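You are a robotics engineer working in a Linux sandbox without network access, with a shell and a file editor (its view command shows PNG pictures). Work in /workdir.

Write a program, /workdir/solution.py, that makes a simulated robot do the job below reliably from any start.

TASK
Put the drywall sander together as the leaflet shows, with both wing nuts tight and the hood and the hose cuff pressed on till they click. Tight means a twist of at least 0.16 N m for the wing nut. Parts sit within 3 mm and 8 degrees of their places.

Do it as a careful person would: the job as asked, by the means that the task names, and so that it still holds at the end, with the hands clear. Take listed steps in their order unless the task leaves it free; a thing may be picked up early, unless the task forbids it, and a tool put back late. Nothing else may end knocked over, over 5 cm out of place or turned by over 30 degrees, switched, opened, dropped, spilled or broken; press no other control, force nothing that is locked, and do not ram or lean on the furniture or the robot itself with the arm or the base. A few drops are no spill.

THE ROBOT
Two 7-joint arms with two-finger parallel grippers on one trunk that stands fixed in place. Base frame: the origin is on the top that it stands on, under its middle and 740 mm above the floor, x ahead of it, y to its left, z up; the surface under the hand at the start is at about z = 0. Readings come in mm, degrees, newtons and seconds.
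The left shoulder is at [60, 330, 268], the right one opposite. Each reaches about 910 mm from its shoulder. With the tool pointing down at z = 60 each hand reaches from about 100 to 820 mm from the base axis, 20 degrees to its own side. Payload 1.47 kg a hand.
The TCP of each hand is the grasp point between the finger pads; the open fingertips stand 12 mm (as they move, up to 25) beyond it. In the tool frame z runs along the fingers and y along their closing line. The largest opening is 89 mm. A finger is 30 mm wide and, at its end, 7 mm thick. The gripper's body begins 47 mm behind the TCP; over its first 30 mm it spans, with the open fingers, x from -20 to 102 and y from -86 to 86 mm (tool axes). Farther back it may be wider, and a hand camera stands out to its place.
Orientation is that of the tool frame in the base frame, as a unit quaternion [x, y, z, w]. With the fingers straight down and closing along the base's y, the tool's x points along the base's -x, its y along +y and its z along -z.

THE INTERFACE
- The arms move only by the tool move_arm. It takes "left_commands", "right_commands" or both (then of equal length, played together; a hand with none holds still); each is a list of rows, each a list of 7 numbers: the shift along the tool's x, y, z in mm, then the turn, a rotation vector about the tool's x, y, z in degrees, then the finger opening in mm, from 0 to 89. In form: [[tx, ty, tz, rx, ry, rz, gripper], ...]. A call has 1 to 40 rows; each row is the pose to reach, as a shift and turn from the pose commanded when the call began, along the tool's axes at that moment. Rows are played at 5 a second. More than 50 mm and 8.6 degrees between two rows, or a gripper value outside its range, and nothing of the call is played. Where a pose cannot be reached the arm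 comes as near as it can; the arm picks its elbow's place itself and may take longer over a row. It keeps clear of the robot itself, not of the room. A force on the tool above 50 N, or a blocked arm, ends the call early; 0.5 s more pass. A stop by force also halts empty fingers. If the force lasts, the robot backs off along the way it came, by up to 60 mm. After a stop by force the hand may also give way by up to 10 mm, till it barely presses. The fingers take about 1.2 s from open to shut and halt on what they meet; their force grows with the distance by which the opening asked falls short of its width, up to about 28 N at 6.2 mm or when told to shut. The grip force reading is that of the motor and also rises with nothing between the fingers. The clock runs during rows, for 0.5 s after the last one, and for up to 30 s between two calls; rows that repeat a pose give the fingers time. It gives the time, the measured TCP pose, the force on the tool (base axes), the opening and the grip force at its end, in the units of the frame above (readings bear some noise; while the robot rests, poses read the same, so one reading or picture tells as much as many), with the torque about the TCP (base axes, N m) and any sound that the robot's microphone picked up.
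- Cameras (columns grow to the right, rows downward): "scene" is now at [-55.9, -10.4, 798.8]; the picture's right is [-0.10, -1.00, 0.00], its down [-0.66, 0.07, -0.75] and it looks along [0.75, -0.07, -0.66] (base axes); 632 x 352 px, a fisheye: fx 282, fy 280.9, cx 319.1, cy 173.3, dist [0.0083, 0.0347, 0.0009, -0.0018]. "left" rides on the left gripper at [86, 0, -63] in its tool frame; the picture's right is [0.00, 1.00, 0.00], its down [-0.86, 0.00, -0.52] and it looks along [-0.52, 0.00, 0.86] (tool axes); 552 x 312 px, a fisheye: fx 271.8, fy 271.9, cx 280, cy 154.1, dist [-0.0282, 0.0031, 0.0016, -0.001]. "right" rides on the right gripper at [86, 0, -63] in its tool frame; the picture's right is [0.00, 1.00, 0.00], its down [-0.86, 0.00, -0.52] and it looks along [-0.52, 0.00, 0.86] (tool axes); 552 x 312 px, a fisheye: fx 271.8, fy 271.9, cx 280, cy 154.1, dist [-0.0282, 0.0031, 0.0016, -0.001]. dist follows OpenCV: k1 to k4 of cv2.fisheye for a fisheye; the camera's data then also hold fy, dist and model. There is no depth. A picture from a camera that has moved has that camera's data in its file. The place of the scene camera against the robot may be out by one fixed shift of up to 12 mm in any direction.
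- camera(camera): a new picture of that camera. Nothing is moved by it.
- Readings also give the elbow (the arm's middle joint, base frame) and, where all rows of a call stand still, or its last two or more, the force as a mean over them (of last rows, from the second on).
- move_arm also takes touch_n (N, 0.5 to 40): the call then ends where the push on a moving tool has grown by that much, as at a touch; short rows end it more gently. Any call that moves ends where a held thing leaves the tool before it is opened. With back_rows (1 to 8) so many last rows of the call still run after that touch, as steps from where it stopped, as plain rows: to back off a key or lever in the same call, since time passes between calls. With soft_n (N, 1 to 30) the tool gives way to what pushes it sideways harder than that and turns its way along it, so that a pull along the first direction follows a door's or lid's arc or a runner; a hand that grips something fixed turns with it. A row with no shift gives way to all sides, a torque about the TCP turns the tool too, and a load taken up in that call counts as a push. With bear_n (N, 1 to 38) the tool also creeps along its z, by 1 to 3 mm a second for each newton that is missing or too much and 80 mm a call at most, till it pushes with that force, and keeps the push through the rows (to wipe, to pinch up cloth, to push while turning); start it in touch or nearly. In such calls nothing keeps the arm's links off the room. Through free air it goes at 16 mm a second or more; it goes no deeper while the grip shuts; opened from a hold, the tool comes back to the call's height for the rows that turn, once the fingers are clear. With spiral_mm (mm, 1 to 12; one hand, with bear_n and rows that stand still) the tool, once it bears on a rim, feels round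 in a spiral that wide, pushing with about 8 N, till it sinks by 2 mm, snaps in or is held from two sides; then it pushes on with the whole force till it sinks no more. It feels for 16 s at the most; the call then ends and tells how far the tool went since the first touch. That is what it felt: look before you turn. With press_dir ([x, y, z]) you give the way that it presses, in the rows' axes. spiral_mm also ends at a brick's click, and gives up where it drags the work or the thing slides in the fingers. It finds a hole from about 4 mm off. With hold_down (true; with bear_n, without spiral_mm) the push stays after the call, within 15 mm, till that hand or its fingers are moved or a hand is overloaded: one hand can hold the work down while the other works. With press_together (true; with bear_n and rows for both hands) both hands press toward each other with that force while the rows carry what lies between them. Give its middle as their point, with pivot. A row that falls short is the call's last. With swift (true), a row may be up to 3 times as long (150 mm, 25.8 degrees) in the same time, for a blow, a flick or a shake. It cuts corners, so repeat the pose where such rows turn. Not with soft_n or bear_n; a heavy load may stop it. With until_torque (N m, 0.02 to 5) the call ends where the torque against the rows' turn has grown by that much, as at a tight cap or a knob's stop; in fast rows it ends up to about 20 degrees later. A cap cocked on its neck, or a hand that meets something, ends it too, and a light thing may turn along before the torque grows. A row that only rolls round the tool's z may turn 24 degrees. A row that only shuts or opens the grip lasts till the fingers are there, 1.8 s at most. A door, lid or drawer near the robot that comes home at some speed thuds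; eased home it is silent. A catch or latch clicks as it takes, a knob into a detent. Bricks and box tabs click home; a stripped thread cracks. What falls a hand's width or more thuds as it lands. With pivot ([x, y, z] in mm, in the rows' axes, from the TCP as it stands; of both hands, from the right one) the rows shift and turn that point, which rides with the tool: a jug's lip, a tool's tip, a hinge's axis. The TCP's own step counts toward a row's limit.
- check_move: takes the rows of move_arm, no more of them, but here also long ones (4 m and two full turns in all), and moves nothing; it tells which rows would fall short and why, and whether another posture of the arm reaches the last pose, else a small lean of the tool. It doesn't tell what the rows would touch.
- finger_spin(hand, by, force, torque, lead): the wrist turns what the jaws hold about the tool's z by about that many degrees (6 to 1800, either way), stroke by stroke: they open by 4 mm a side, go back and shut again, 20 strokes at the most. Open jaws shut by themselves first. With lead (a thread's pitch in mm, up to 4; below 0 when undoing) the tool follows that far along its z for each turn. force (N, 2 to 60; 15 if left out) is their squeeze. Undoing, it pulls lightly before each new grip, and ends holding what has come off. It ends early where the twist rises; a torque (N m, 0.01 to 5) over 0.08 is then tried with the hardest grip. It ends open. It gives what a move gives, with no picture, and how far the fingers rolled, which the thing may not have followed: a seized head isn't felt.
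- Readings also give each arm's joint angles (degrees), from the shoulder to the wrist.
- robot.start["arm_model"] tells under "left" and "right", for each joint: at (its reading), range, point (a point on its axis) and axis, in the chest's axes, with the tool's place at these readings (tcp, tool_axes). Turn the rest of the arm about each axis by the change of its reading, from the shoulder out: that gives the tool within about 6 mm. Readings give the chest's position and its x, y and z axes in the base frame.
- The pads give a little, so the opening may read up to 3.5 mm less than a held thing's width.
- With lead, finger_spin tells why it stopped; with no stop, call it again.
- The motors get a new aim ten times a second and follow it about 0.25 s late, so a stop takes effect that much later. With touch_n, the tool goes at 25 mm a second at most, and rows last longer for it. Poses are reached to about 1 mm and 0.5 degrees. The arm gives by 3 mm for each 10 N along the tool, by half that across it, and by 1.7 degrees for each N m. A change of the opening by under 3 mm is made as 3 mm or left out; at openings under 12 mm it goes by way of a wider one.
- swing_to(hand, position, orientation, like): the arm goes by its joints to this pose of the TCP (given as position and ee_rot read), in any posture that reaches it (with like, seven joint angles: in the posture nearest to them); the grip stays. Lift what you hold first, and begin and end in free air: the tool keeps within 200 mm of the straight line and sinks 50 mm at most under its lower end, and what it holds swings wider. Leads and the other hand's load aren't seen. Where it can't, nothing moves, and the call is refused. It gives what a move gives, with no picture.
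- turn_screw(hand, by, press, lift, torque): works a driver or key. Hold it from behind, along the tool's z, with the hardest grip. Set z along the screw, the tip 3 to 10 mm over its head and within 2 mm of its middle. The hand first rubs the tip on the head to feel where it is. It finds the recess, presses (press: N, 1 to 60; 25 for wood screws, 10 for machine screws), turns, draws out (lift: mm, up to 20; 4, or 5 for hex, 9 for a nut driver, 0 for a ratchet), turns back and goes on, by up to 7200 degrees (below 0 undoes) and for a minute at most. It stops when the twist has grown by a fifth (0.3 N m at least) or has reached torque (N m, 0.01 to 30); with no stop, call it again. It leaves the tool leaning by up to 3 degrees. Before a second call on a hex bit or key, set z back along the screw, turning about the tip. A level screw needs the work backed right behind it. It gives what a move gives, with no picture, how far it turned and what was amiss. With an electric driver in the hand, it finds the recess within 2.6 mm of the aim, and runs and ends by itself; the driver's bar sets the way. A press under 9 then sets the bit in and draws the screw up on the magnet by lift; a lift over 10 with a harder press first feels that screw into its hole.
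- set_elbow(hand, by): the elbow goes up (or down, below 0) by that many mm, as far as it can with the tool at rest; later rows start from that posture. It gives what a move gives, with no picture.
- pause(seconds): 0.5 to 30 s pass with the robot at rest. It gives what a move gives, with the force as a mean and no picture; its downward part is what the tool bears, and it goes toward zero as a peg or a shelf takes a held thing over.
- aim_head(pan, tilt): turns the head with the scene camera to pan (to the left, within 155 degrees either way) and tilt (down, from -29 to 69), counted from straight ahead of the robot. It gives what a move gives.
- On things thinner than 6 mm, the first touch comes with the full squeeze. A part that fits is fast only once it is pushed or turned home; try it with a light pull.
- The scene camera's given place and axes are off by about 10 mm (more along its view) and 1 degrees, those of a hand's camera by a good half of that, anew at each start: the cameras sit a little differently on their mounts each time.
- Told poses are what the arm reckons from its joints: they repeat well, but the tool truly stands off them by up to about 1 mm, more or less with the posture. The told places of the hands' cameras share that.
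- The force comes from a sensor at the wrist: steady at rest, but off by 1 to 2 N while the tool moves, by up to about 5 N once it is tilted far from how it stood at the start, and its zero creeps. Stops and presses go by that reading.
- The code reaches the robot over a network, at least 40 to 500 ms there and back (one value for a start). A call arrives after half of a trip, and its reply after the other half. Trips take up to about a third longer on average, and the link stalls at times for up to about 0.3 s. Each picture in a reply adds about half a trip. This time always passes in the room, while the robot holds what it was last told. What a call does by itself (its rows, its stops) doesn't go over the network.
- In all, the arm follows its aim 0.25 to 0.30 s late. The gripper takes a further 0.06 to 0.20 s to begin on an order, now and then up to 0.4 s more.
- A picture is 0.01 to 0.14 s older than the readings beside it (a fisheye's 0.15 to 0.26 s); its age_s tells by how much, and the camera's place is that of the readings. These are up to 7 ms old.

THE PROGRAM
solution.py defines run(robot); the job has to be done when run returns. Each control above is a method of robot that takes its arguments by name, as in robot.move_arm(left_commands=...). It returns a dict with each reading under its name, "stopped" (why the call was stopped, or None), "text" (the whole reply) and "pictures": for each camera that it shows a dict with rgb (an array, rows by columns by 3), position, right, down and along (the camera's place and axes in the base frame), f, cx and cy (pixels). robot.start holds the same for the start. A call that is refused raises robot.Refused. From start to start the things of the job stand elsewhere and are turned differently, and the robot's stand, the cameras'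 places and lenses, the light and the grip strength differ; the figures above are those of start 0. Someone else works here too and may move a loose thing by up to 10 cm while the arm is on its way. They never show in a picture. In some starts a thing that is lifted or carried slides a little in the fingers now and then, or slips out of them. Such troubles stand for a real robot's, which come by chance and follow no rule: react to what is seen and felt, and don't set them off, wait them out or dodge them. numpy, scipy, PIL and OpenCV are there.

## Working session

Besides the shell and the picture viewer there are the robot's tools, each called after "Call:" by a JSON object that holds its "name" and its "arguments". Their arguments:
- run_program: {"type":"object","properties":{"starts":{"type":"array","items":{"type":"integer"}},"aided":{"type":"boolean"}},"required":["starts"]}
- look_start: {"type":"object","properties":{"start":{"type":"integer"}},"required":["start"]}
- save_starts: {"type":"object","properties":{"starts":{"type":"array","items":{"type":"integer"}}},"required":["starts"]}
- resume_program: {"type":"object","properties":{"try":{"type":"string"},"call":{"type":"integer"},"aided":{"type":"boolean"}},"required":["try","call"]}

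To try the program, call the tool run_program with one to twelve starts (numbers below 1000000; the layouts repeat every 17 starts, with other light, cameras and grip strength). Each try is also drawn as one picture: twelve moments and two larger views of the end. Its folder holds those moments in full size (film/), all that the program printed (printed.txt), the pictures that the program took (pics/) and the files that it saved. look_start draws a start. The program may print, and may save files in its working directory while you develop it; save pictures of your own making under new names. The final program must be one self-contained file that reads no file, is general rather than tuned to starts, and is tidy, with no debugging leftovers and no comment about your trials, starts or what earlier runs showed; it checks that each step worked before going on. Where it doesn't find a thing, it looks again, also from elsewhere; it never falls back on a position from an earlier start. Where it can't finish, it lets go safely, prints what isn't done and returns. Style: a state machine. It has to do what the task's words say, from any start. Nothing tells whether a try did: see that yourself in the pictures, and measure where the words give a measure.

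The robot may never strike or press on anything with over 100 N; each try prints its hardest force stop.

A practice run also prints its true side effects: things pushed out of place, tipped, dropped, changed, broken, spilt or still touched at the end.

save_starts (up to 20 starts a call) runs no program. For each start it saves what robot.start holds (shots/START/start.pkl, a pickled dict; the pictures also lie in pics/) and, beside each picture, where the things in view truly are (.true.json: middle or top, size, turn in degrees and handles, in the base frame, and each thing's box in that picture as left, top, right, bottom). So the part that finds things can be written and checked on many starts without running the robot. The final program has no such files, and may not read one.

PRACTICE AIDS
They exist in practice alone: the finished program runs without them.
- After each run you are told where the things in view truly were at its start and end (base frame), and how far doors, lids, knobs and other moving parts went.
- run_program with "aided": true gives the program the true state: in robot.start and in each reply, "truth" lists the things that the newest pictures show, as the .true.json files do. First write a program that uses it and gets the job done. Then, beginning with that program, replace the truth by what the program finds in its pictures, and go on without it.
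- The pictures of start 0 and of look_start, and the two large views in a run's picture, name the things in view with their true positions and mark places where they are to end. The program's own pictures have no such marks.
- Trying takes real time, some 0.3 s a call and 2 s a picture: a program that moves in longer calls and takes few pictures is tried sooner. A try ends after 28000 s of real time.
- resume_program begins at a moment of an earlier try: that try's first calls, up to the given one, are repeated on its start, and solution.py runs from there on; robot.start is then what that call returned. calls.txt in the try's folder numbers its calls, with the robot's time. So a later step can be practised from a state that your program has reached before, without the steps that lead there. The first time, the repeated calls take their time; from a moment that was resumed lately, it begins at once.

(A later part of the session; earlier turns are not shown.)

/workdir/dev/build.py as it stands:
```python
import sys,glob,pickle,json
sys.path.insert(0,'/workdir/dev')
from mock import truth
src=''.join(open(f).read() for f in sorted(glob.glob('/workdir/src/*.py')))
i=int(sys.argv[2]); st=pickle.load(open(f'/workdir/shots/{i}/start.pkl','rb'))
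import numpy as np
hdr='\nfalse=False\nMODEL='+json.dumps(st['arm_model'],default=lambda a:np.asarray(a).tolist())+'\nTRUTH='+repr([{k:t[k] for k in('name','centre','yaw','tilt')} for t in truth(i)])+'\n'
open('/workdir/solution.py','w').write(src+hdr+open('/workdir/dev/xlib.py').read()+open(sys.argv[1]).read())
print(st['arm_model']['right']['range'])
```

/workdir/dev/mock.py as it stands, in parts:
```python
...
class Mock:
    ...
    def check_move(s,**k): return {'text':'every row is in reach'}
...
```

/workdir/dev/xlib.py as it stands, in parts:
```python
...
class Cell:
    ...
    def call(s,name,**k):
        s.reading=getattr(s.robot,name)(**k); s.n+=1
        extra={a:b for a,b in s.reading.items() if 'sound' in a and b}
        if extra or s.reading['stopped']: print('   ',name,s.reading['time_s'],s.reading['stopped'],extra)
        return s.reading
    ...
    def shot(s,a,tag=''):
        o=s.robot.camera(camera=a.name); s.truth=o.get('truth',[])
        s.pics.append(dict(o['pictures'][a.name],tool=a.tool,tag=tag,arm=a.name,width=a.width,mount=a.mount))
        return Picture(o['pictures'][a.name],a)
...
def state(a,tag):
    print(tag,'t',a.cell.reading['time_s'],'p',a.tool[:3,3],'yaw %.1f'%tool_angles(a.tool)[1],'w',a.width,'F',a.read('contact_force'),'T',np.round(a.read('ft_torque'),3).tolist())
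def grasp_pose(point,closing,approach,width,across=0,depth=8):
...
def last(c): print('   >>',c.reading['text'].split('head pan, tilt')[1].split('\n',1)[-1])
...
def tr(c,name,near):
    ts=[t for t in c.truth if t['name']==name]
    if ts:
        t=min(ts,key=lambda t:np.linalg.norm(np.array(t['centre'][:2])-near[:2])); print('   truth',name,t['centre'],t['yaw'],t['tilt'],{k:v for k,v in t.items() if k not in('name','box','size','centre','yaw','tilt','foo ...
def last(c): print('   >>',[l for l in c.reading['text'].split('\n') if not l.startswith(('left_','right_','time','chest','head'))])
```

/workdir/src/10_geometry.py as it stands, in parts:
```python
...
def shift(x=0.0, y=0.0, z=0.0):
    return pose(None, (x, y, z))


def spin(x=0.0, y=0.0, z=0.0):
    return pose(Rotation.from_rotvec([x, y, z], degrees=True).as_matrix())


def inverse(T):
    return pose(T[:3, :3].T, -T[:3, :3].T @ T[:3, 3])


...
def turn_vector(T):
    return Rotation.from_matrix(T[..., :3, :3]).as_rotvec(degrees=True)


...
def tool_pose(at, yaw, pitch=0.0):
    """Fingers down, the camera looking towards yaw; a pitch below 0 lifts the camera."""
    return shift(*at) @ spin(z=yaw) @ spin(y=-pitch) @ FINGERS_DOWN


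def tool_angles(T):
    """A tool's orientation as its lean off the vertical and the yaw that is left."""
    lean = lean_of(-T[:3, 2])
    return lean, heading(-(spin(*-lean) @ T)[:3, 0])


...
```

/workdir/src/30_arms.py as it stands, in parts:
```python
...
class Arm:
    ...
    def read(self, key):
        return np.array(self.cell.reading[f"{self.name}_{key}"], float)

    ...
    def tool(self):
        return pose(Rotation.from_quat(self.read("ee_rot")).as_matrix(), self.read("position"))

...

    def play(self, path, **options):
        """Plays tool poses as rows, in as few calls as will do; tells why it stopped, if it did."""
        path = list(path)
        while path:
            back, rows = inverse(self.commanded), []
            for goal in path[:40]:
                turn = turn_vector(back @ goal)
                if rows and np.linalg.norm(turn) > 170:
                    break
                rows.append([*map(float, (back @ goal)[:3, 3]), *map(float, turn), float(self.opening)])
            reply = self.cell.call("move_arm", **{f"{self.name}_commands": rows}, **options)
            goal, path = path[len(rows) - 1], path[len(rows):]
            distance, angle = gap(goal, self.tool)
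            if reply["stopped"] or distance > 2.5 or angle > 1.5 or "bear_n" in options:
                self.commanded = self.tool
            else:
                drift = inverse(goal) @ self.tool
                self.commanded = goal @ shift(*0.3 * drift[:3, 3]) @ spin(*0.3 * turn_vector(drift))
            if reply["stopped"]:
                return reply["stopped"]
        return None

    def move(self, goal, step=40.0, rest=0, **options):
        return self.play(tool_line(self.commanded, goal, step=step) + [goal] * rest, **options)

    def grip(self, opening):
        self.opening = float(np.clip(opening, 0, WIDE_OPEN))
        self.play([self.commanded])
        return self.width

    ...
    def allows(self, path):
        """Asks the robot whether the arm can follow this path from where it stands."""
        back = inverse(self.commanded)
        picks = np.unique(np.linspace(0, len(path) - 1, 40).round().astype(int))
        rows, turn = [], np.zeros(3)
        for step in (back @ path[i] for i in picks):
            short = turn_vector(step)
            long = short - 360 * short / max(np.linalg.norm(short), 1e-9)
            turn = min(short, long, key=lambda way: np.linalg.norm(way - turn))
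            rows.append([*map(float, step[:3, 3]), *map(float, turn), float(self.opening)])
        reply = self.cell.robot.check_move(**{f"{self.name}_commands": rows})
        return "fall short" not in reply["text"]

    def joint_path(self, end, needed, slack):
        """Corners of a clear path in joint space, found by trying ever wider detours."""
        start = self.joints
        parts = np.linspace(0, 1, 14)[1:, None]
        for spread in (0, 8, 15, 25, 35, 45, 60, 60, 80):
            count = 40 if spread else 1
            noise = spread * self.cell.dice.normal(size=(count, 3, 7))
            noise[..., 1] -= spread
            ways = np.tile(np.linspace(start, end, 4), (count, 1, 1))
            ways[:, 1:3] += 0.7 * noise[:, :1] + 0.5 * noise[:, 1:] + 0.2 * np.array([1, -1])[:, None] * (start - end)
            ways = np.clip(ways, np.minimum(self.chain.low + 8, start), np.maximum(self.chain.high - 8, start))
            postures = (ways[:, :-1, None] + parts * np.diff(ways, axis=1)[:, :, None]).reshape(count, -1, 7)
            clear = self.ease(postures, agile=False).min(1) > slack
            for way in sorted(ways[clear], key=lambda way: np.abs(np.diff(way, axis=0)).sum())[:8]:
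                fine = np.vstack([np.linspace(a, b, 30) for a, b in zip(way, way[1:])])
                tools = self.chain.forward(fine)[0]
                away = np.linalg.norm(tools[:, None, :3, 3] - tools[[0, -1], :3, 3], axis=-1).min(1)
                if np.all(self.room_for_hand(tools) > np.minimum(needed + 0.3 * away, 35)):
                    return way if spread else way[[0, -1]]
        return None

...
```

Call:
{"name": "resume_program", "arguments": {"try": "028_start0", "call": 144, "aided": true}}

```text
start 0: the program ran to its end; ended at 237 s after 14 calls; force stops 0; side effects: none; picture: runs/029_start0/film.png
truly, at the start (base frame, mm): sander plate middle [397.0, 150.0, 17.0], turned -70.0 degrees; clamp bar middle [405.0, -115.0, 11.0], turned -90.0 degrees; dust grid middle [301.0, 474.0, 17.0], turned -92.0 degrees; clamp bar middle [414.0, -167.0, 11.0], turned 72.0 degrees; suction ring middle [424.0, -230.0, 15.0], turned 178.0 degrees; wing nut middle [214.0, -248.0, 8.0], turned 53.0 degrees; sander hood middle [406.0, 471.0, 46.0], turned -92.0 degrees; wing nut middle [269.0, -168.0, 13.0], turned 95.0 degrees; hose cuff middle [281.0, -261.0, 26.0], turned 77.0 degrees; sander hood board middle [361.0, 472.0, 6.0], turned -92.0 degrees; sander parts board middle [360.0, -185.0, 6.0], turned -90.0 degrees; sander leaflet middle [608.0, 202.0, 133.0], turned -88.0 degrees
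truly, at the end (base frame, mm): sander plate middle [380.0, 148.0, 17.0], turned -65.0 degrees; clamp bar middle [431.0, 38.0, 19.0], turned 116.0 degrees; dust grid middle [301.0, 474.0, 17.0], turned -92.0 degrees; clamp bar middle [414.0, -167.0, 11.0], turned 72.0 degrees; suction ring middle [424.0, -230.0, 15.0], turned 178.0 degrees; wing nut middle [214.0, -248.0, 8.0], turned 53.0 degrees; sander hood middle [406.0, 471.0, 46.0], turned -92.0 degrees; wing nut middle [431.0, 39.0, 40.0], turned 20.0 degrees; hose cuff middle [281.0, -261.0, 26.0], turned 77.0 degrees; sander leaflet middle [608.0, 202.0, 133.0], turned -88.0 degrees; sander parts board middle [360.0, -185.0, 6.0], turned -90.0 degrees; orange crew t-shirt middle [192.0, 843.0, 44.0], its own corners (two of the hem, then the upper outer ends) [[98.0, 835.0, 3.0], [202.0, 862.0, 2.0], [111.0, 714.0, 12.0], [123.0, 902.0, 1.0]], the middle of its top edge [302.0, 811.0, 4.0], 12% lying open; sander hood board middle [361.0, 472.0, 6.0], turned -92.0 degrees
begin t 205.8 p [436.5  36.2  71.2] yaw -9.8 w 3.6 F [ 0.  -0.4  0.8] T [0.07, 0.02, 0.0]
begin t 205.8 p [436.5  36.2  71.2] yaw -9.8 w 3.6 F [ 0.  -0.4  0.8] T [0.07, 0.02, 0.0]
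   >> ["right joints allow a turn about the tool's z of: [340.0, -90.0]", "stopped in row 5 (right hand): the force on the tool changed by as much as was asked; the commanded pose now lies on the row's line, as far along as the tool got"]
   truth wing nut [435.0, 37.0, 45.0] -100.0 0 
spiral t 223.4 p [432.5  33.9  66.6] yaw -10.2 w 3.6 F [-1.3 -9.  10.6] T [-0.02, -0.06, 0.01]
   >> ["right joints allow a turn about the tool's z of: [340.0, -90.0]", 'the right tool went since the first touch: [-4.1, -2.4, -4.4]']
   truth wing nut [430.0, 34.0, 40.0] -100.0 0 
turn t 225.9 p [430.9  35.9  66.3] yaw -69.9 w 3.6 F [ 0.  -4.6  5.8] T [0.09, 0.06, 0.02]
   >> ["right joints allow a turn about the tool's z of: [280.0, -150.0]"]
   truth wing nut [430.0, 37.0, 40.0] -160.0 0 
turn t 228.4 p [429.9  37.1  66.3] yaw -129.9 w 3.6 F [ 0.  -2.2  4. ] T [0.09, 0.01, 0.02]
   >> ["right joints allow a turn about the tool's z of: [220.0, -210.0]"]
   truth wing nut [431.0, 39.0, 40.0] 140.0 0 
turn t 231.0 p [429.5  39.   66. ] yaw 170.1 w 3.6 F [-1.2  0.4  4.1] T [0.11, 0.04, 0.01]
   >> ["right joints allow a turn about the tool's z of: [160.0, -270.0]"]
   truth wing nut [431.0, 39.0, 40.0] 80.0 0 
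turn t 233.5 p [430.6  40.1  65.9] yaw 110.4 w 3.6 F [0.7 2.  4.8] T [0.28, 0.06, 0.02]
   >> ["right joints allow a turn about the tool's z of: [100.0, -330.0]"]
   truth wing nut [431.0, 39.0, 40.0] 20.0 0 
left t 236.3 p [429.4  38.5 103.2] yaw 110.2 w 13.9 F [ 0.2 -0.5  0.8] T [0.09, 0.03, 0.0]
   >> ["right joints allow a turn about the tool's z of: [100.0, -300.0]"]
   truth wing nut [431.0, 39.0, 40.0] 20.0 0 
   truth sander plate [380.0, 148.0, 17.0] -65.0 0
```

```bash
cd /workdir; cat > dev/x7.py <<'E'
def go(c,L,R):
    R.mount=shift(3.77,0.73,-9.45)@spin(-0.03,-0.5,0.04); R.calibrated=True; R.opening=0
    at=np.array([437,35]); T0=R.tool
    def rep(tag): state(R,tag); last(c); c.shot(R,tag); tr(c,'wing nut',at)
    for dx,dy in [(0,-1),(4,-1),(2,1.5),(2,-3.5),(0.5,-1),(3.5,-1),(2,0.7),(2,-2.7),(1,-1),(3,-1),(2,0),(2,-2),(2,-1)]:
        G=shift(dx,dy)@T0
        R.move(shift(z=5)@R.commanded); F=R.read('contact_force'); R.move(shift(z=4)@G,rest=1); c.shot(R,'above'); t=[t for t in c.truth if t['name']=='wing nut' and t['centre'][0]>400][0]['centre']
        R.move(shift(z=-8)@G,step=1.5,touch_n=3); print('peck',dx,dy,(R.tool[:3,3]-T0[:3,3]).round(1),'F',R.read('contact_force'),'Fup',F,t)
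        if R.tool[2,3]<T0[2,3]-2:
            c.shot(R,'in'); tr(c,'wing nut',at); tr(c,'sander plate',at); R.move(shift(z=2)@R.commanded,rest=2); print('  pulled',(R.tool[:3,3]-T0[:3,3]).round(1),R.read('contact_force')); R.move(shift(z=4)@R.commanded,rest=2); print('  pulled',(R.tool[:3,3]-T0[:3,3]).round(1),R.read('contact_force'));c.shot(R,'out'); tr(c,'sander plate',at)
E
sed -i "s/if extra or s.reading\['stopped'\]: print('   ',name,s.reading\['time_s'\],s.reading\['stopped'\],extra)/if extra or (s.reading['stopped'] and 'as much as was asked' not in s.reading['stopped']): print('   ',name,s.reading['time_s'],s.reading['stopped'],extra)/" dev/xlib.py
python3 dev/build.py dev/x7.py 0
```

```text
[[-175.0, 175.0], [-116.0, 118.0], [-175.0, 175.0], [-3.0, 181.0], [-175.0, 175.0], [-95.0, 178.0], [-175.0, 175.0]]
```

Call:
{"name": "resume_program", "arguments": {"try": "028_start0", "call": 144, "aided": true}}

```text
start 0: the program ran to its end; ended at 279 s after 76 calls; force stops 0; side effects: sdr nut1 is still touched; picture: runs/030_start0/film.png
truly, at the start (base frame, mm): sander plate middle [397.0, 150.0, 17.0], turned -70.0 degrees; clamp bar middle [405.0, -115.0, 11.0], turned -90.0 degrees; dust grid middle [301.0, 474.0, 17.0], turned -92.0 degrees; clamp bar middle [414.0, -167.0, 11.0], turned 72.0 degrees; suction ring middle [424.0, -230.0, 15.0], turned 178.0 degrees; wing nut middle [214.0, -248.0, 8.0], turned 53.0 degrees; sander hood middle [406.0, 471.0, 46.0], turned -92.0 degrees; wing nut middle [269.0, -168.0, 13.0], turned 95.0 degrees; hose cuff middle [281.0, -261.0, 26.0], turned 77.0 degrees; sander hood board middle [361.0, 472.0, 6.0], turned -92.0 degrees; sander parts board middle [360.0, -185.0,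 6.0], turned -90.0 degrees; sander leaflet middle [608.0, 202.0, 133.0], turned -88.0 degrees
truly, at the end (base frame, mm): sander plate middle [396.0, 148.0, 20.0], turned -70.0 degrees; clamp bar middle [437.0, 35.0, 25.0], turned 111.0 degrees; dust grid middle [301.0, 474.0, 17.0], turned -92.0 degrees; clamp bar middle [414.0, -167.0, 11.0], turned 72.0 degrees; suction ring middle [424.0, -230.0, 15.0], turned 178.0 degrees; wing nut middle [214.0, -248.0, 8.0], turned 53.0 degrees; sander hood middle [406.0, 471.0, 46.0], turned -92.0 degrees; wing nut middle [437.0, 35.0, 47.0], turned -100.0 degrees; hose cuff middle [281.0, -261.0, 26.0], turned 77.0 degrees; sander leaflet middle [608.0, 202.0, 133.0], turned -88.0 degrees; sander parts board middle [360.0, -185.0, 6.0], turned -90.0 degrees; orange crew t-shirt middle [192.0, 843.0, 44.0], its own corners (two of the hem, then the upper outer ends) [[98.0, 835.0, 3.0], [202.0, 862.0, 2.0], [111.0, 714.0, 12.0], [123.0, 902.0, 1.0]], the middle of its top edge [302.0, 811.0, 4.0], 12% lying open; sander hood board middle [361.0, 472.0, 6.0], turned -92.0 degrees
0. ] [434.0, 35.0, 49.0]
peck 4 -1 [ 3.9 -0.8 -0.6] F [-0.4 -0.9  0.8] Fup [0.1 0.  0.1] [439.0, 36.0, 48.0]
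peck 2 1.5 [2.1 1.8 0.1] F [ 0.4 -0.2  0.7] Fup [ 0.  -0.4  0.2] [437.0, 38.0, 49.0]
peck 2 -3.5 [ 1.7 -3.2 -1.2] F [-0.1  0.4  0.3] Fup [ 0.2 -0.3  0.1] [437.0, 33.0, 48.0]
peck 0.5 -1 [ 1.8 -1.3 -1.6] F [ 0.6 -0.4  0.9] Fup [ 0.  -0.5  0.1] [436.0, 35.0, 48.0]
peck 3.5 -1 [ 2.6 -1.4 -1.8] F [-0.2 -0.6  0.5] Fup [ 0.2 -0.4 -0.1] [437.0, 35.0, 49.0]
peck 2 0.7 [ 2.3  1.2 -0.2] F [ 0.1 -0.3  0.9] Fup [ 0.  -0.2  0. ] [437.0, 38.0, 48.0]
peck 2 -2.7 [ 1.6 -2.9 -4.2] F [-0.1 -0.4  0.9] Fup [ 0.1 -0.5  0.2] [436.0, 34.0, 48.0]
   truth wing nut [436.0, 34.0, 40.0] -100.0 0 
   truth sander plate [396.0, 147.0, 17.0] -70.0 0 
  pulled [ 2.4 -2.8 -3. ] [-0.1 -1.2 -1.2]
  pulled [ 1.9 -2.5  1.4] [ 0.  -0.2 -1.3]
   truth sander plate [396.0, 147.0, 20.0] -70.0 1 
peck 1 -1 [ 1.5 -1.1 -4.1] F [ 0.5 -1.  -1. ] Fup [ 0.  -0.4 -1.7] [436.0, 35.0, 49.0]
   truth wing nut [436.0, 35.0, 41.0] -100.0 0 
   truth sander plate [396.0, 149.0, 17.0] -70.0 0 
  pulled [ 1.  -1.  -2.2] [-0.2  0.  -1.3]
  pulled [ 1.2 -1.4  1.1] [ 0.1 -0.9 -1.2]
   truth sander plate [396.0, 148.0, 20.0] -70.0 1 
peck 3 -1 [ 2.9 -0.6 -4. ] F [ 0.2 -0.8 -1. ] Fup [ 0.2 -0.4 -1.7] [437.0, 36.0, 49.0]
   truth wing nut [437.0, 36.0, 41.0] -100.0 0 
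   truth sander plate [396.0, 149.0, 17.0] -70.0 0 
  pulled [ 2.6 -0.6 -2.1] [-0.1 -0.1 -1.3]
  pulled [ 2.9 -0.8  1.9] [-0.1 -0.1 -1.4]
   truth sander plate [396.0, 148.0, 20.0] -70.0 1 
peck 2 0 [ 2.6 -0.2 -3.6] F [ 0.2 -0.9 -1. ] Fup [-0.1 -0.4 -1.5] [437.0, 37.0, 49.0]
   truth wing nut [437.0, 37.0, 41.0] -100.0 0 
   truth sander plate [396.0, 150.0, 17.0] -70.0 0 
  pulled [ 2.   0.  -2.2] [-0.3 -0.3 -1.2]
  pulled [ 2.1 -0.1  2.3] [ 0.1 -0.6 -1.4]
   truth sander plate [396.0, 149.0, 20.0] -70.0 1 
peck 2 -2 [ 1.4 -2.3 -3.7] F [ 0.1 -0.6 -0.8] Fup [ 0.1 -0.1 -1.6] [437.0, 35.0, 48.0]
   truth wing nut [436.0, 34.0, 41.0] -100.0 0 
   truth sander plate [395.0, 148.0, 17.0] -70.0 0 
  pulled [ 1.5 -2.2 -2.1] [-0.2  0.  -1.2]
  pulled [ 1.7 -2.3  2.1] [ 0.   0.1 -1.4]
   truth sander plate [396.0, 147.0, 20.0] -70.0 1 
peck 2 -1 [ 2.6 -1.6 -4. ] F [-0.3  0.2 -1.2] Fup [ 0.2 -0.6 -1.5] [436.0, 36.0, 48.0]
   truth wing nut [437.0, 35.0, 41.0] -100.0 0 
   truth sander plate [396.0, 148.0, 17.0] -70.0 0 
  pulled [ 2.4 -1.2 -1.9] [ 0.5 -0.9 -0.9]
  pulled [ 1.8 -1.   2.4] [ 0.   0.2 -1.4]
   truth sander plate [396.0, 148.0, 20.0] -70.0 1
```

```bash
cd /workdir; cut -c1-200 runs/030_start0/printed.txt | head -60
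```

```text
peck 0 -1 [-0.2 -1.3 -0.1] F [ 0.  -0.4  0.8] Fup [-0.1 -0.6  0. ] [434.0, 35.0, 49.0]
peck 4 -1 [ 3.9 -0.8 -0.6] F [-0.4 -0.9  0.8] Fup [0.1 0.  0.1] [439.0, 36.0, 48.0]
peck 2 1.5 [2.1 1.8 0.1] F [ 0.4 -0.2  0.7] Fup [ 0.  -0.4  0.2] [437.0, 38.0, 49.0]
peck 2 -3.5 [ 1.7 -3.2 -1.2] F [-0.1  0.4  0.3] Fup [ 0.2 -0.3  0.1] [437.0, 33.0, 48.0]
peck 0.5 -1 [ 1.8 -1.3 -1.6] F [ 0.6 -0.4  0.9] Fup [ 0.  -0.5  0.1] [436.0, 35.0, 48.0]
peck 3.5 -1 [ 2.6 -1.4 -1.8] F [-0.2 -0.6  0.5] Fup [ 0.2 -0.4 -0.1] [437.0, 35.0, 49.0]
peck 2 0.7 [ 2.3  1.2 -0.2] F [ 0.1 -0.3  0.9] Fup [ 0.  -0.2  0. ] [437.0, 38.0, 48.0]
peck 2 -2.7 [ 1.6 -2.9 -4.2] F [-0.1 -0.4  0.9] Fup [ 0.1 -0.5  0.2] [436.0, 34.0, 48.0]
   truth wing nut [436.0, 34.0, 40.0] -100.0 0 
   truth sander plate [396.0, 147.0, 17.0] -70.0 0 
  pulled [ 2.4 -2.8 -3. ] [-0.1 -1.2 -1.2]
  pulled [ 1.9 -2.5  1.4] [ 0.  -0.2 -1.3]
   truth sander plate [396.0, 147.0, 20.0] -70.0 1 
peck 1 -1 [ 1.5 -1.1 -4.1] F [ 0.5 -1.  -1. ] Fup [ 0.  -0.4 -1.7] [436.0, 35.0, 49.0]
   truth wing nut [436.0, 35.0, 41.0] -100.0 0 
   truth sander plate [396.0, 149.0, 17.0] -70.0 0 
  pulled [ 1.  -1.  -2.2] [-0.2  0.  -1.3]
  pulled [ 1.2 -1.4  1.1] [ 0.1 -0.9 -1.2]
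   truth sander plate [396.0, 148.0, 20.0] -70.0 1 
peck 3 -1 [ 2.9 -0.6 -4. ] F [ 0.2 -0.8 -1. ] Fup [ 0.2 -0.4 -1.7] [437.0, 36.0, 49.0]
   truth wing nut [437.0, 36.0, 41.0] -100.0 0 
   truth sander plate [396.0, 149.0, 17.0] -70.0 0 
  pulled [ 2.6 -0.6 -2.1] [-0.1 -0.1 -1.3]
  pulled [ 2.9 -0.8  1.9] [-0.1 -0.1 -1.4]
   truth sander plate [396.0, 148.0, 20.0] -70.0 1 
peck 2 0 [ 2.6 -0.2 -3.6] F [ 0.2 -0.9 -1. ] Fup [-0.1 -0.4 -1.5] [437.0, 37.0, 49.0]
   truth wing nut [437.0, 37.0, 41.0] -100.0 0 
   truth sander plate [396.0, 150.0, 17.0] -70.0 0 
  pulled [ 2.   0.  -2.2] [-0.3 -0.3 -1.2]
  pulled [ 2.1 -0.1  2.3] [ 0.1 -0.6 -1.4]
   truth sander plate [396.0, 149.0, 20.0] -70.0 1 
peck 2 -2 [ 1.4 -2.3 -3.7] F [ 0.1 -0.6 -0.8] Fup [ 0.1 -0.1 -1.6] [437.0, 35.0, 48.0]
   truth wing nut [436.0, 34.0, 41.0] -100.0 0 
   truth sander plate [395.0, 148.0, 17.0] -70.0 0 
  pulled [ 1.5 -2.2 -2.1] [-0.2  0.  -1.2]
  pulled [ 1.7 -2.3  2.1] [ 0.   0.1 -1.4]
   truth sander plate [396.0, 147.0, 20.0] -70.0 1 
peck 2 -1 [ 2.6 -1.6 -4. ] F [-0.3  0.2 -1.2] Fup [ 0.2 -0.6 -1.5] [436.0, 36.0, 48.0]
   truth wing nut [437.0, 35.0, 41.0] -100.0 0 
   truth sander plate [396.0, 148.0, 17.0] -70.0 0 
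  pulled [ 2.4 -1.2 -1.9] [ 0.5 -0.9 -0.9]
  pulled [ 1.8 -1.   2.4] [ 0.   0.2 -1.4]
   truth sander plate [396.0, 148.0, 20.0] -70.0 1 
```

```bash
cd /workdir; tail -8 runs/030_start0/calls.txt | tr '\n' ';'; cat > dev/x7.py <<'E'
def go(c,L,R):
    R.mount=shift(3.77,0.73,-9.45)@spin(-0.03,-0.5,0.04); R.calibrated=True; R.opening=0
    at=np.array([437,35]); T0=tool_pose(R.tool[:3,3],tool_angles(R.tool)[1])
    def rep(tag): state(R,tag); last(c)
    R.move(shift(z=-10)@T0,step=1.5,touch_n=8); rep('down')
    for k in range(16):
        T=shift(z=R.tool[2,3]-T0[2,3])@T0
        st=R.play([T@spin(z=a) for a in np.arange(1,16)*12.0],bear_n=10,until_torque=0.12); state(R,f'turn {k}')
        if k%4==3 or st: c.shot(R,'t'); tr(c,'wing nut',at); tr(c,'sander plate',at)
        if st:
            last(c)
            for j in range(12):
                y=tool_angles(R.tool)[1]; T=tool_pose((*T0[:2,3],R.tool[2,3]),y)
                R.play([T@spin(z=a) for a in (2,4,4,4)],bear_n=15); state(R,'  more'); c.shot(R,'t'); tr(c,'wing nut',at); tr(c,'sander plate',at)
                if abs(R.read('ft_torque')[2])>0.5: break
            break
        T=shift(z=R.tool[2,3]-T0[2,3])@T0
        R.grip(48); R.play([T@spin(z=a) for a in np.linspace(180,0,9)[1:]]); R.grip(0)
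    R.grip(20); R.move(shift(z=40)@R.commanded,rest=1); c.shot(R,'t'); tr(c,'wing nut',at); tr(c,'sander plate',at)
E
python3 dev/build.py dev/x7.py 0
```

```text
213 272.8 s move_arm;214 273.8 s move_arm;215 274.0 s camera;216 276.2 s move_arm;217 276.3 s camera;218 277.7 s move_arm;219 279.0 s move_arm;220 279.1 s camera;[[-175.0, 175.0], [-116.0, 118.0], [-175.0, 175.0], [-3.0, 181.0], [-175.0, 175.0], [-95.0, 178.0], [-175.0, 175.0]]
```

Call:
{"name": "resume_program", "arguments": {"try": "030_start0", "call": 220, "aided": true}}

```text
start 0: the program crashed; ended at 285 s after 3 calls; force stops 0; side effects: sdr nut1 is still touched; picture: runs/031_start0/film.png
truly, at the start (base frame, mm): sander plate middle [397.0, 150.0, 17.0], turned -70.0 degrees; clamp bar middle [405.0, -115.0, 11.0], turned -90.0 degrees; dust grid middle [301.0, 474.0, 17.0], turned -92.0 degrees; clamp bar middle [414.0, -167.0, 11.0], turned 72.0 degrees; suction ring middle [424.0, -230.0, 15.0], turned 178.0 degrees; wing nut middle [214.0, -248.0, 8.0], turned 53.0 degrees; sander hood middle [406.0, 471.0, 46.0], turned -92.0 degrees; wing nut middle [269.0, -168.0, 13.0], turned 95.0 degrees; hose cuff middle [281.0, -261.0, 26.0], turned 77.0 degrees; sander hood board middle [361.0, 472.0, 6.0], turned -92.0 degrees; sander parts board middle [360.0, -185.0, 6.0], turned -90.0 degrees; sander leaflet middle [608.0, 202.0, 133.0], turned -88.0 degrees
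truly, at the end (base frame, mm): sander plate middle [397.0, 150.0, 17.0], turned -70.0 degrees; clamp bar middle [439.0, 38.0, 19.0], turned 111.0 degrees; dust grid middle [301.0, 474.0, 17.0], turned -92.0 degrees; clamp bar middle [414.0, -167.0, 11.0], turned 72.0 degrees; suction ring middle [424.0, -230.0, 15.0], turned 178.0 degrees; wing nut middle [214.0, -248.0, 8.0], turned 53.0 degrees; sander hood middle [406.0, 471.0, 46.0], turned -92.0 degrees; wing nut middle [439.0, 38.0, 40.0], turned 93.0 degrees; hose cuff middle [281.0, -261.0, 26.0], turned 77.0 degrees; sander leaflet middle [608.0, 202.0, 133.0], turned -88.0 degrees; sander parts board middle [360.0, -185.0, 6.0], turned -90.0 degrees; orange crew t-shirt middle [192.0, 843.0, 44.0], its own corners (two of the hem, then the upper outer ends) [[98.0, 835.0, 3.0], [202.0, 862.0, 2.0], [111.0, 714.0, 12.0], [123.0, 902.0, 1.0]], the middle of its top edge [302.0, 811.0, 4.0], 12% lying open; sander hood board middle [361.0, 472.0, 6.0], turned -92.0 degrees
down t 281.5 p [438.7  34.9  67.5] yaw -9.8 w 3.6 F [-0.1 -0.4 -0.8] T [0.07, 0.02, 0.0]
   >> ["right joints allow a turn about the tool's z of: [340.0, -90.0]", "stopped in row 7 (right hand): the force on the tool changed by as much as was asked; the commanded pose now lies on the row's line, as far along as the tool got"]
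Traceback (most recent call last):
  File "solution.py", line 1265, in run
    try: go(c,L,R)
         ~~^^^^^^^
  File "solution.py", line 1311, in go
    st=R.play([T@spin(z=a) for a in np.arange(1,16)*12.0],bear_n=10,until_torque=0.12); state(R,f'turn {k}')
  File "solution.py", line 754, in play
    reply = self.cell.call("move_arm", **{f"{self.name}_commands": rows}, **options)
  File "solution.py", line 1215, in call
    s.reading=getattr(s.robot,name)(**k); s.n+=1
              ~~~~~~~~~~~~~~~~~~~~~^^^^^
Refused: row 1 steps farther than a row can; nothing moved
```

```bash
cd /workdir; cut -c1-200 runs/031_start0/printed.txt | head -40
```

```text
down t 281.5 p [438.7  34.9  67.5] yaw -9.8 w 3.6 F [-0.1 -0.4 -0.8] T [0.07, 0.02, 0.0]
   >> ["right joints allow a turn about the tool's z of: [340.0, -90.0]", "stopped in row 7 (right hand): the force on the tool changed by as much as was asked; the commanded pose now lies on the row'
Traceback (most recent call last):
  File "solution.py", line 1265, in run
    try: go(c,L,R)
         ~~^^^^^^^
  File "solution.py", line 1311, in go
    st=R.play([T@spin(z=a) for a in np.arange(1,16)*12.0],bear_n=10,until_torque=0.12); state(R,f'turn {k}')
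  File "solution.py", line 754, in play
    reply = self.cell.call("move_arm", **{f"{self.name}_commands": rows}, **options)
  File "solution.py", line 1215, in call
    s.reading=getattr(s.robot,name)(**k); s.n+=1
              ~~~~~~~~~~~~~~~~~~~~~^^^^^
Refused: row 1 steps farther than a row can; nothing moved
```

```bash
cd /workdir; python3 - <<'E'
s=open('src/30_arms.py').read()
old=s[s.index("    def play(self"):s.index("            goal, path = path[len(rows) - 1]")]
new='''    def rows(self, path):
        """Tool poses as rows, their turn vectors running on past a half turn."""
        back, rows, turn = inverse(self.commanded), [], np.zeros(3)
        for step in (back @ goal for goal in path):
            short = turn_vector(step)
            long = short - 360 * short / max(np.linalg.norm(short), 1e-9)
            turn = min(short, long, key=lambda way: np.linalg.norm(way - turn))
            rows.append([*map(float, step[:3, 3]), *map(float, turn), float(self.opening)])
        return {f"{self.name}_commands": rows}

    def play(self, path, **options):
        """Plays tool poses as rows, in as few calls as will do; tells why it stopped, if it did."""
        path = list(path)
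        while path:
            rows, = self.rows(path[:40]).values()
            rows = list(itertools.takewhile(lambda row: np.linalg.norm(row[3:6]) < 200, rows))
            reply = self.cell.call("move_arm", **{f"{self.name}_commands": rows}, **options)
'''
s=s.replace(old,new)
old=s[s.index("        back = inverse(self.commanded)\n        picks"):s.index("    def joint_path")]
new='''        picks = np.unique(np.linspace(0, len(path) - 1, 40).round().astype(int))
        reply = self.cell.robot.check_move(**{f"{self.name}_commands": self.rows([path[i] for i in picks])})
        return "fall short" not in reply["text"]

'''
s=s.replace(old,new)
s=s.replace('''        return {f"{self.name}_commands": rows}

''','''        return rows

''').replace('''            rows, = self.rows(path[:40]).values()
            rows = list(itertools.takewhile(lambda row: np.linalg.norm(row[3:6]) < 200, rows))
''','''            rows = list(itertools.takewhile(lambda row: np.linalg.norm(row[3:6]) < 200, self.rows(path[:40])))
''')
open('src/30_arms.py','w').write(s)
s=open('dev/x7.py').read()
s=s.replace("np.arange(1,16)*12.0","np.arange(1,25)*7.5").replace("np.linspace(180,0,9)[1:]","np.linspace(180,0,25)[1:]")
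open('dev/x7.py','w').write(s)
E
python3 dev/build.py dev/x7.py 0
```

```text
[[-175.0, 175.0], [-116.0, 118.0], [-175.0, 175.0], [-3.0, 181.0], [-175.0, 175.0], [-95.0, 178.0], [-175.0, 175.0]]
```

Call:
{"name": "resume_program", "arguments": {"try": "030_start0", "call": 220, "aided": true}}

```text
start 0: the program ran to its end; ended at 354 s after 42 calls; force stops 0; side effects: none; picture: runs/032_start0/film.png
truly, at the start (base frame, mm): sander plate middle [397.0, 150.0, 17.0], turned -70.0 degrees; clamp bar middle [405.0, -115.0, 11.0], turned -90.0 degrees; dust grid middle [301.0, 474.0, 17.0], turned -92.0 degrees; clamp bar middle [414.0, -167.0, 11.0], turned 72.0 degrees; suction ring middle [424.0, -230.0, 15.0], turned 178.0 degrees; wing nut middle [214.0, -248.0, 8.0], turned 53.0 degrees; sander hood middle [406.0, 471.0, 46.0], turned -92.0 degrees; wing nut middle [269.0, -168.0, 13.0], turned 95.0 degrees; hose cuff middle [281.0, -261.0, 26.0], turned 77.0 degrees; sander hood board middle [361.0, 472.0, 6.0], turned -92.0 degrees; sander parts board middle [360.0, -185.0, 6.0], turned -90.0 degrees; sander leaflet middle [608.0, 202.0, 133.0], turned -88.0 degrees
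truly, at the end (base frame, mm): sander plate middle [399.0, 147.0, 17.0], turned -73.0 degrees; clamp bar middle [435.0, 32.0, 19.0], turned 108.0 degrees; dust grid middle [301.0, 474.0, 17.0], turned -92.0 degrees; clamp bar middle [414.0, -167.0, 11.0], turned 72.0 degrees; suction ring middle [424.0, -230.0, 15.0], turned 178.0 degrees; wing nut middle [214.0, -248.0, 8.0], turned 53.0 degrees; sander hood middle [406.0, 471.0, 46.0], turned -92.0 degrees; wing nut middle [435.0, 32.0, 39.0], turned -49.0 degrees; hose cuff middle [281.0, -261.0, 26.0], turned 77.0 degrees; sander leaflet middle [608.0, 202.0, 133.0], turned -88.0 degrees; sander parts board middle [360.0, -185.0, 6.0], turned -90.0 degrees; orange crew t-shirt middle [192.0, 843.0, 44.0], its own corners (two of the hem, then the upper outer ends) [[98.0, 835.0, 3.0], [202.0, 862.0, 2.0], [111.0, 714.0, 12.0], [123.0, 902.0, 1.0]], the middle of its top edge [302.0, 811.0, 4.0], 12% lying open; sander hood board middle [361.0, 472.0, 6.0], turned -92.0 degrees
rew by the amount asked; the commanded pose is now the measured one']
  more t 331.2 p [441.2  36.9  49.2] yaw -98.1 w 14.9 F [-2.8 -4.2 16.1] T [-0.14, 0.3, 0.06]
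   truth wing nut [440.0, 33.0, 39.0] -6.0 0 
   truth sander plate [402.0, 148.0, 17.0] -72.0 0 
  more t 333.0 p [441.3  36.9  49.2] yaw -102.0 w 14.9 F [ 1.2 -1.6 16.4] T [-0.09, 0.1, 0.06]
   truth wing nut [440.0, 33.0, 39.0] -9.0 0 
   truth sander plate [402.0, 148.0, 17.0] -72.0 0 
  more t 334.7 p [440.   35.9  49.3] yaw -106.0 w 14.9 F [ 4.5 -0.4 16.3] T [-0.07, 0.18, 0.19]
   truth wing nut [439.0, 33.0, 39.0] -13.0 0 
   truth sander plate [402.0, 147.0, 17.0] -72.0 0 
  more t 336.4 p [439.3  35.7  49.3] yaw -110.4 w 14.9 F [ 6.3  1.3 14.7] T [0.04, -0.02, 0.07]
   truth wing nut [438.0, 32.0, 39.0] -17.0 0 
   truth sander plate [401.0, 147.0, 17.0] -72.0 0 
  more t 338.1 p [439.1  35.5  49.3] yaw -114.3 w 14.9 F [ 7.4  0.9 16. ] T [0.07, 0.03, 0.08]
   truth wing nut [437.0, 32.0, 39.0] -21.0 0 
   truth sander plate [401.0, 147.0, 17.0] -72.0 0 
  more t 339.8 p [438.   35.   49.3] yaw -118.3 w 14.9 F [ 7.1  1.2 16.1] T [0.05, -0.01, 0.08]
   truth wing nut [436.0, 32.0, 39.0] -25.0 0 
   truth sander plate [400.0, 147.0, 17.0] -73.0 0 
  more t 341.5 p [437.9  34.7  49.3] yaw -122.5 w 14.9 F [ 7.6  0.1 14.6] T [-0.06, 0.0, 0.1]
   truth wing nut [436.0, 32.0, 39.0] -29.0 0 
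   truth sander plate [400.0, 147.0, 17.0] -73.0 0 
  more t 343.2 p [437.9  34.7  49.3] yaw -126.3 w 14.9 F [ 5.3 -1.7 14.4] T [0.15, -0.15, 0.1]
   truth wing nut [436.0, 32.0, 39.0] -33.0 0 
   truth sander plate [400.0, 147.0, 17.0] -73.0 0 
  more t 345.0 p [437.9  34.6  49.3] yaw -130.1 w 14.9 F [ 3.9 -4.1 17.3] T [0.14, -0.1, 0.11]
   truth wing nut [435.0, 32.0, 39.0] -37.0 0 
   truth sander plate [400.0, 147.0, 17.0] -73.0 0 
  more t 346.7 p [437.9  34.4  49.2] yaw -134.5 w 14.9 F [ 4.6 -3.3 15.5] T [-0.04, -0.18, 0.12]
   truth wing nut [435.0, 32.0, 39.0] -41.0 0 
   truth sander plate [400.0, 147.0, 17.0] -73.0 0 
  more t 348.4 p [437.9  34.4  49.2] yaw -138.3 w 14.9 F [ 3.1 -4.7 14.9] T [0.06, -0.18, 0.12]
   truth wing nut [435.0, 32.0, 39.0] -45.0 0 
   truth sander plate [399.0, 147.0, 17.0] -73.0 0 
  more t 350.1 p [438.   34.4  49.2] yaw -142.3 w 14.9 F [ 3.5 -5.3 13.6] T [0.03, -0.19, 0.17]
   truth wing nut [435.0, 32.0, 39.0] -49.0 0 
   truth sander plate [399.0, 147.0, 17.0] -73.0 0 
   truth wing nut [435.0, 32.0, 39.0] -49.0 0 
   truth sander plate [399.0, 147.0, 17.0] -73.0 0
```

```bash
cd /workdir; cut -c1-200 runs/032_start0/printed.txt | head -40
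```

```text
down t 281.5 p [438.8  35.   67.4] yaw -9.8 w 3.6 F [-0.1 -0.4 -0.8] T [0.07, 0.02, 0.0]
   >> ["right joints allow a turn about the tool's z of: [340.0, -90.0]", "stopped in row 7 (right hand): the force on the tool changed by as much as was asked; the commanded pose now lies on the row'
turn 0 t 287.1 p [437.7  38.2  66.7] yaw 170.6 w 3.6 F [-4.2 -1.8  8.5] T [0.03, 0.09, 0.01]
turn 1 t 301.8 p [439.5  33.9  60.7] yaw 170.5 w 14.9 F [-3.1 -4.2 11.2] T [0.01, 0.08, 0.01]
turn 2 t 316.4 p [440.5  35.9  55. ] yaw 169.7 w 14.9 F [ 1.8 -3.2  9.3] T [0.03, -0.04, 0.01]
    move_arm 329.5 stopped in row 12 (right hand): the torque grew by the amount asked; the commanded pose is now the measured one {}
turn 3 t 329.5 p [440.8  36.8  49.3] yaw -94.4 w 14.9 F [-0.3  0.1  1.5] T [0.02, 0.04, -0.05]
   truth wing nut [440.0, 33.0, 39.0] -2.0 0 
   truth sander plate [402.0, 148.0, 17.0] -72.0 0 
   >> ["right joints allow a turn about the tool's z of: [250.0, -170.0]", 'stopped in row 12 (right hand): the torque grew by the amount asked; the commanded pose is now the measured one']
  more t 331.2 p [441.2  36.9  49.2] yaw -98.1 w 14.9 F [-2.8 -4.2 16.1] T [-0.14, 0.3, 0.06]
   truth wing nut [440.0, 33.0, 39.0] -6.0 0 
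   truth sander plate [402.0, 148.0, 17.0] -72.0 0 
  more t 333.0 p [441.3  36.9  49.2] yaw -102.0 w 14.9 F [ 1.2 -1.6 16.4] T [-0.09, 0.1, 0.06]
   truth wing nut [440.0, 33.0, 39.0] -9.0 0 
   truth sander plate [402.0, 148.0, 17.0] -72.0 0 
  more t 334.7 p [440.   35.9  49.3] yaw -106.0 w 14.9 F [ 4.5 -0.4 16.3] T [-0.07, 0.18, 0.19]
   truth wing nut [439.0, 33.0, 39.0] -13.0 0 
   truth sander plate [402.0, 147.0, 17.0] -72.0 0 
  more t 336.4 p [439.3  35.7  49.3] yaw -110.4 w 14.9 F [ 6.3  1.3 14.7] T [0.04, -0.02, 0.07]
   truth wing nut [438.0, 32.0, 39.0] -17.0 0 
   truth sander plate [401.0, 147.0, 17.0] -72.0 0 
  more t 338.1 p [439.1  35.5  49.3] yaw -114.3 w 14.9 F [ 7.4  0.9 16. ] T [0.07, 0.03, 0.08]
   truth wing nut [437.0, 32.0, 39.0] -21.0 0 
   truth sander plate [401.0, 147.0, 17.0] -72.0 0 
  more t 339.8 p [438.   35.   49.3] yaw -118.3 w 14.9 F [ 7.1  1.2 16.1] T [0.05, -0.01, 0.08]
   truth wing nut [436.0, 32.0, 39.0] -25.0 0 
   truth sander plate [400.0, 147.0, 17.0] -73.0 0 
  more t 341.5 p [437.9  34.7  49.3] yaw -122.5 w 14.9 F [ 7.6  0.1 14.6] T [-0.06, 0.0, 0.1]
   truth wing nut [436.0, 32.0, 39.0] -29.0 0 
   truth sander plate [400.0, 147.0, 17.0] -73.0 0 
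  more t 343.2 p [437.9  34.7  49.3] yaw -126.3 w 14.9 F [ 5.3 -1.7 14.4] T [0.15, -0.15, 0.1]
   truth wing nut [436.0, 32.0, 39.0] -33.0 0 
   truth sander plate [400.0, 147.0, 17.0] -73.0 0 
  more t 345.0 p [437.9  34.6  49.3] yaw -130.1 w 14.9 F [ 3.9 -4.1 17.3] T [0.14, -0.1, 0.11]
   truth wing nut [435.0, 32.0, 39.0] -37.0 0 
   truth sander plate [400.0, 147.0, 17.0] -73.0 0 
  more t 346.7 p [437.9  34.4  49.2] yaw -134.5 w 14.9 F [ 4.6 -3.3 15.5] T [-0.04, -0.18, 0.12]
   truth wing nut [435.0, 32.0, 39.0] -41.0 0 
   truth sander plate [400.0, 147.0, 17.0] -73.0 0 
```

```bash
cd /workdir; cat > dev/x7.py <<'E'
def go(c,L,R):
    R.mount=shift(3.77,0.73,-9.45)@spin(-0.03,-0.5,0.04); R.calibrated=True; R.opening=0
    at=np.array([437,35]); T0=tool_pose(R.tool[:3,3],tool_angles(R.tool)[1]); print(T0[:3,3])
    def rep(tag): state(R,tag); last(c)
    def lev(z): return shift(z=z-T0[2,3])@T0
    R.move(shift(z=-10)@T0,step=1.5,touch_n=8); R.commanded=lev(R.tool[2,3]); z=R.tool[2,3]; state(R,'down')
    for k in range(16):
        T=lev(R.commanded[2,3])
        st=R.play([T@spin(z=a) for a in np.arange(1,25)*7.5],bear_n=6,until_torque=0.1); state(R,f'turn {k}')
        if not st: R.commanded=lev(R.tool[2,3])@spin(z=180)
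        if k<2: R.play([R.commanded]*3); state(R,'  still')
        if k%4==3 or st: c.shot(R,'t'); tr(c,'wing nut',at); tr(c,'sander plate',at)
        if st:
            for j in range(14):
                T=R.commanded
                R.play([T@spin(z=a) for a in (2,4,4,4)],bear_n=15); state(R,'  more')
                if j%3==0: c.shot(R,'t'); tr(c,'wing nut',at); tr(c,'sander plate',at)
                if abs(R.read('ft_torque')[2])>0.8: break
            break
        z-=0.5; T=lev(z+2.5)
        R.opening=48; R.play([T@spin(z=180)]*3+[T@spin(z=a) for a in np.linspace(180,0,9)[1:]]); R.grip(0)
        if k<3: state(R,'  shut')
    R.grip(20); R.move(shift(z=40)@R.commanded,rest=1); c.shot(R,'t'); tr(c,'wing nut',at); tr(c,'sander plate',at)
E
python3 dev/build.py dev/x7.py 0
```

```text
[[-175.0, 175.0], [-116.0, 118.0], [-175.0, 175.0], [-3.0, 181.0], [-175.0, 175.0], [-95.0, 178.0], [-175.0, 175.0]]
```

Call:
{"name": "resume_program", "arguments": {"try": "030_start0", "call": 220, "aided": true}}

```text
start 0: the program ran to its end; ended at 427 s after 62 calls; force stops 0; side effects: none; picture: runs/033_start0/film.png
truly, at the start (base frame, mm): sander plate middle [397.0, 150.0, 17.0], turned -70.0 degrees; clamp bar middle [405.0, -115.0, 11.0], turned -90.0 degrees; dust grid middle [301.0, 474.0, 17.0], turned -92.0 degrees; clamp bar middle [414.0, -167.0, 11.0], turned 72.0 degrees; suction ring middle [424.0, -230.0, 15.0], turned 178.0 degrees; wing nut middle [214.0, -248.0, 8.0], turned 53.0 degrees; sander hood middle [406.0, 471.0, 46.0], turned -92.0 degrees; wing nut middle [269.0, -168.0, 13.0], turned 95.0 degrees; hose cuff middle [281.0, -261.0, 26.0], turned 77.0 degrees; sander hood board middle [361.0, 472.0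, 6.0], turned -92.0 degrees; sander parts board middle [360.0, -185.0, 6.0], turned -90.0 degrees; sander leaflet middle [608.0, 202.0, 133.0], turned -88.0 degrees
truly, at the end (base frame, mm): sander plate middle [423.0, 157.0, 17.0], turned -81.0 degrees; clamp bar middle [442.0, 38.0, 19.0], turned 99.0 degrees; dust grid middle [301.0, 474.0, 17.0], turned -92.0 degrees; clamp bar middle [414.0, -167.0, 11.0], turned 72.0 degrees; suction ring middle [424.0, -230.0, 15.0], turned 178.0 degrees; wing nut middle [214.0, -248.0, 8.0], turned 53.0 degrees; sander hood middle [406.0, 471.0, 46.0], turned -92.0 degrees; wing nut middle [442.0, 38.0, 34.0], turned -147.0 degrees; hose cuff middle [281.0, -261.0, 26.0], turned 77.0 degrees; sander leaflet middle [608.0, 202.0, 133.0], turned -88.0 degrees; sander parts board middle [360.0, -185.0, 6.0], turned -90.0 degrees; orange crew t-shirt middle [192.0, 843.0, 44.0], its own corners (two of the hem, then the upper outer ends) [[98.0, 835.0, 3.0], [202.0, 862.0, 2.0], [111.0, 714.0, 12.0], [123.0, 902.0, 1.0]], the middle of its top edge [302.0, 811.0, 4.0], 12% lying open; sander hood board middle [361.0, 472.0, 6.0], turned -92.0 degrees
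8 t 371.3 p [439.4  35.4  63. ] yaw 170.4 w 3.6 F [-0.6 -2.2  6.6] T [0.0, 0.08, 0.03]
turn 9 t 381.4 p [439.1  34.9  62.3] yaw 170.4 w 3.6 F [-0.9 -2.4  5.7] T [0.0, 0.05, 0.02]
turn 10 t 391.4 p [439.8  35.2  61.5] yaw 169.9 w 3.6 F [-0.1 -3.   7. ] T [0.0, 0.12, 0.02]
    move_arm 401.7 stopped in row 24 (right hand): the torque grew by the amount asked; the commanded pose is now the measured one {}
turn 11 t 401.7 p [438.9  35.   61.4] yaw 177.7 w 3.6 F [0.3 0.1 1.1] T [0.06, -0.05, -0.06]
   truth wing nut [439.0, 35.0, 34.0] -92.0 0 
   truth sander plate [397.0, 148.0, 17.0] -70.0 0 
  more t 403.4 p [439.   35.   61.4] yaw 174.0 w 3.6 F [-5.1 -5.6 14.6] T [-0.06, 0.14, 0.18]
   truth wing nut [439.0, 35.0, 34.0] -96.0 0 
   truth sander plate [397.0, 149.0, 17.0] -70.0 0 
  more t 405.2 p [439.3  35.2  61.4] yaw 170.2 w 3.6 F [-5.1 -5.7 14.4] T [-0.01, 0.15, 0.22]
  more t 406.6 p [439.4  35.5  61.4] yaw 166.2 w 3.6 F [-5.1 -5.6 14.4] T [-0.05, 0.14, 0.24]
  more t 408.1 p [439.8  35.6  61.2] yaw 162.5 w 4.1 F [-5.1 -5.6 14.6] T [-0.04, 0.12, 0.27]
   truth wing nut [439.0, 36.0, 34.0] -107.0 0 
   truth sander plate [398.0, 149.0, 17.0] -70.0 0 
  more t 409.8 p [439.9  35.6  61.2] yaw 158.6 w 4.1 F [-3.2 -4.6 14.8] T [0.0, 0.18, 0.37]
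  more t 411.3 p [439.9  36.5  61.3] yaw 154.5 w 4.1 F [-3.5 -4.2 14.8] T [0.01, 0.17, 0.38]
  more t 412.8 p [440.   36.6  61.3] yaw 150.5 w 4.1 F [-2.7 -3.1 14. ] T [0.06, 0.17, 0.4]
   truth wing nut [440.0, 37.0, 34.0] -119.0 0 
   truth sander plate [401.0, 151.0, 17.0] -71.0 0 
  more t 414.5 p [440.2  37.8  61.3] yaw 146.8 w 4.1 F [-1.9 -0.9 12.5] T [0.01, -0.06, 0.42]
  more t 416.0 p [440.5  38.3  61.1] yaw 143.0 w 4.1 F [-2.4 -1.7 14.7] T [0.01, 0.03, 0.45]
  more t 417.5 p [441.   39.   61.2] yaw 138.9 w 4.1 F [-1.4 -1.1 15.7] T [0.1, 0.09, 0.51]
   truth wing nut [441.0, 40.0, 34.0] -130.0 0 
   truth sander plate [409.0, 156.0, 17.0] -75.0 0 
  more t 419.2 p [441.1  39.   61.2] yaw 135.0 w 4.1 F [-0.6 -0.8 14.9] T [0.07, 0.07, 0.5]
  more t 420.7 p [441.2  38.9  61.1] yaw 131.2 w 4.3 F [-0.6 -0.9 15. ] T [0.07, 0.08, 0.65]
  more t 422.2 p [441.4  38.8  61. ] yaw 127.1 w 4.8 F [-0.6 -0.8 14.9] T [0.05, 0.07, 0.71]
   truth wing nut [441.0, 40.0, 34.0] -141.0 0 
   truth sander plate [413.0, 157.0, 17.0] -77.0 0 
  more t 423.9 p [442.3  38.   60.9] yaw 123.0 w 4.1 F [ 0.3 -1.4 15.2] T [0.03, 0.05, 0.56]
   truth wing nut [442.0, 38.0, 34.0] -147.0 0 
   truth sander plate [423.0, 157.0, 17.0] -81.0 0
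```

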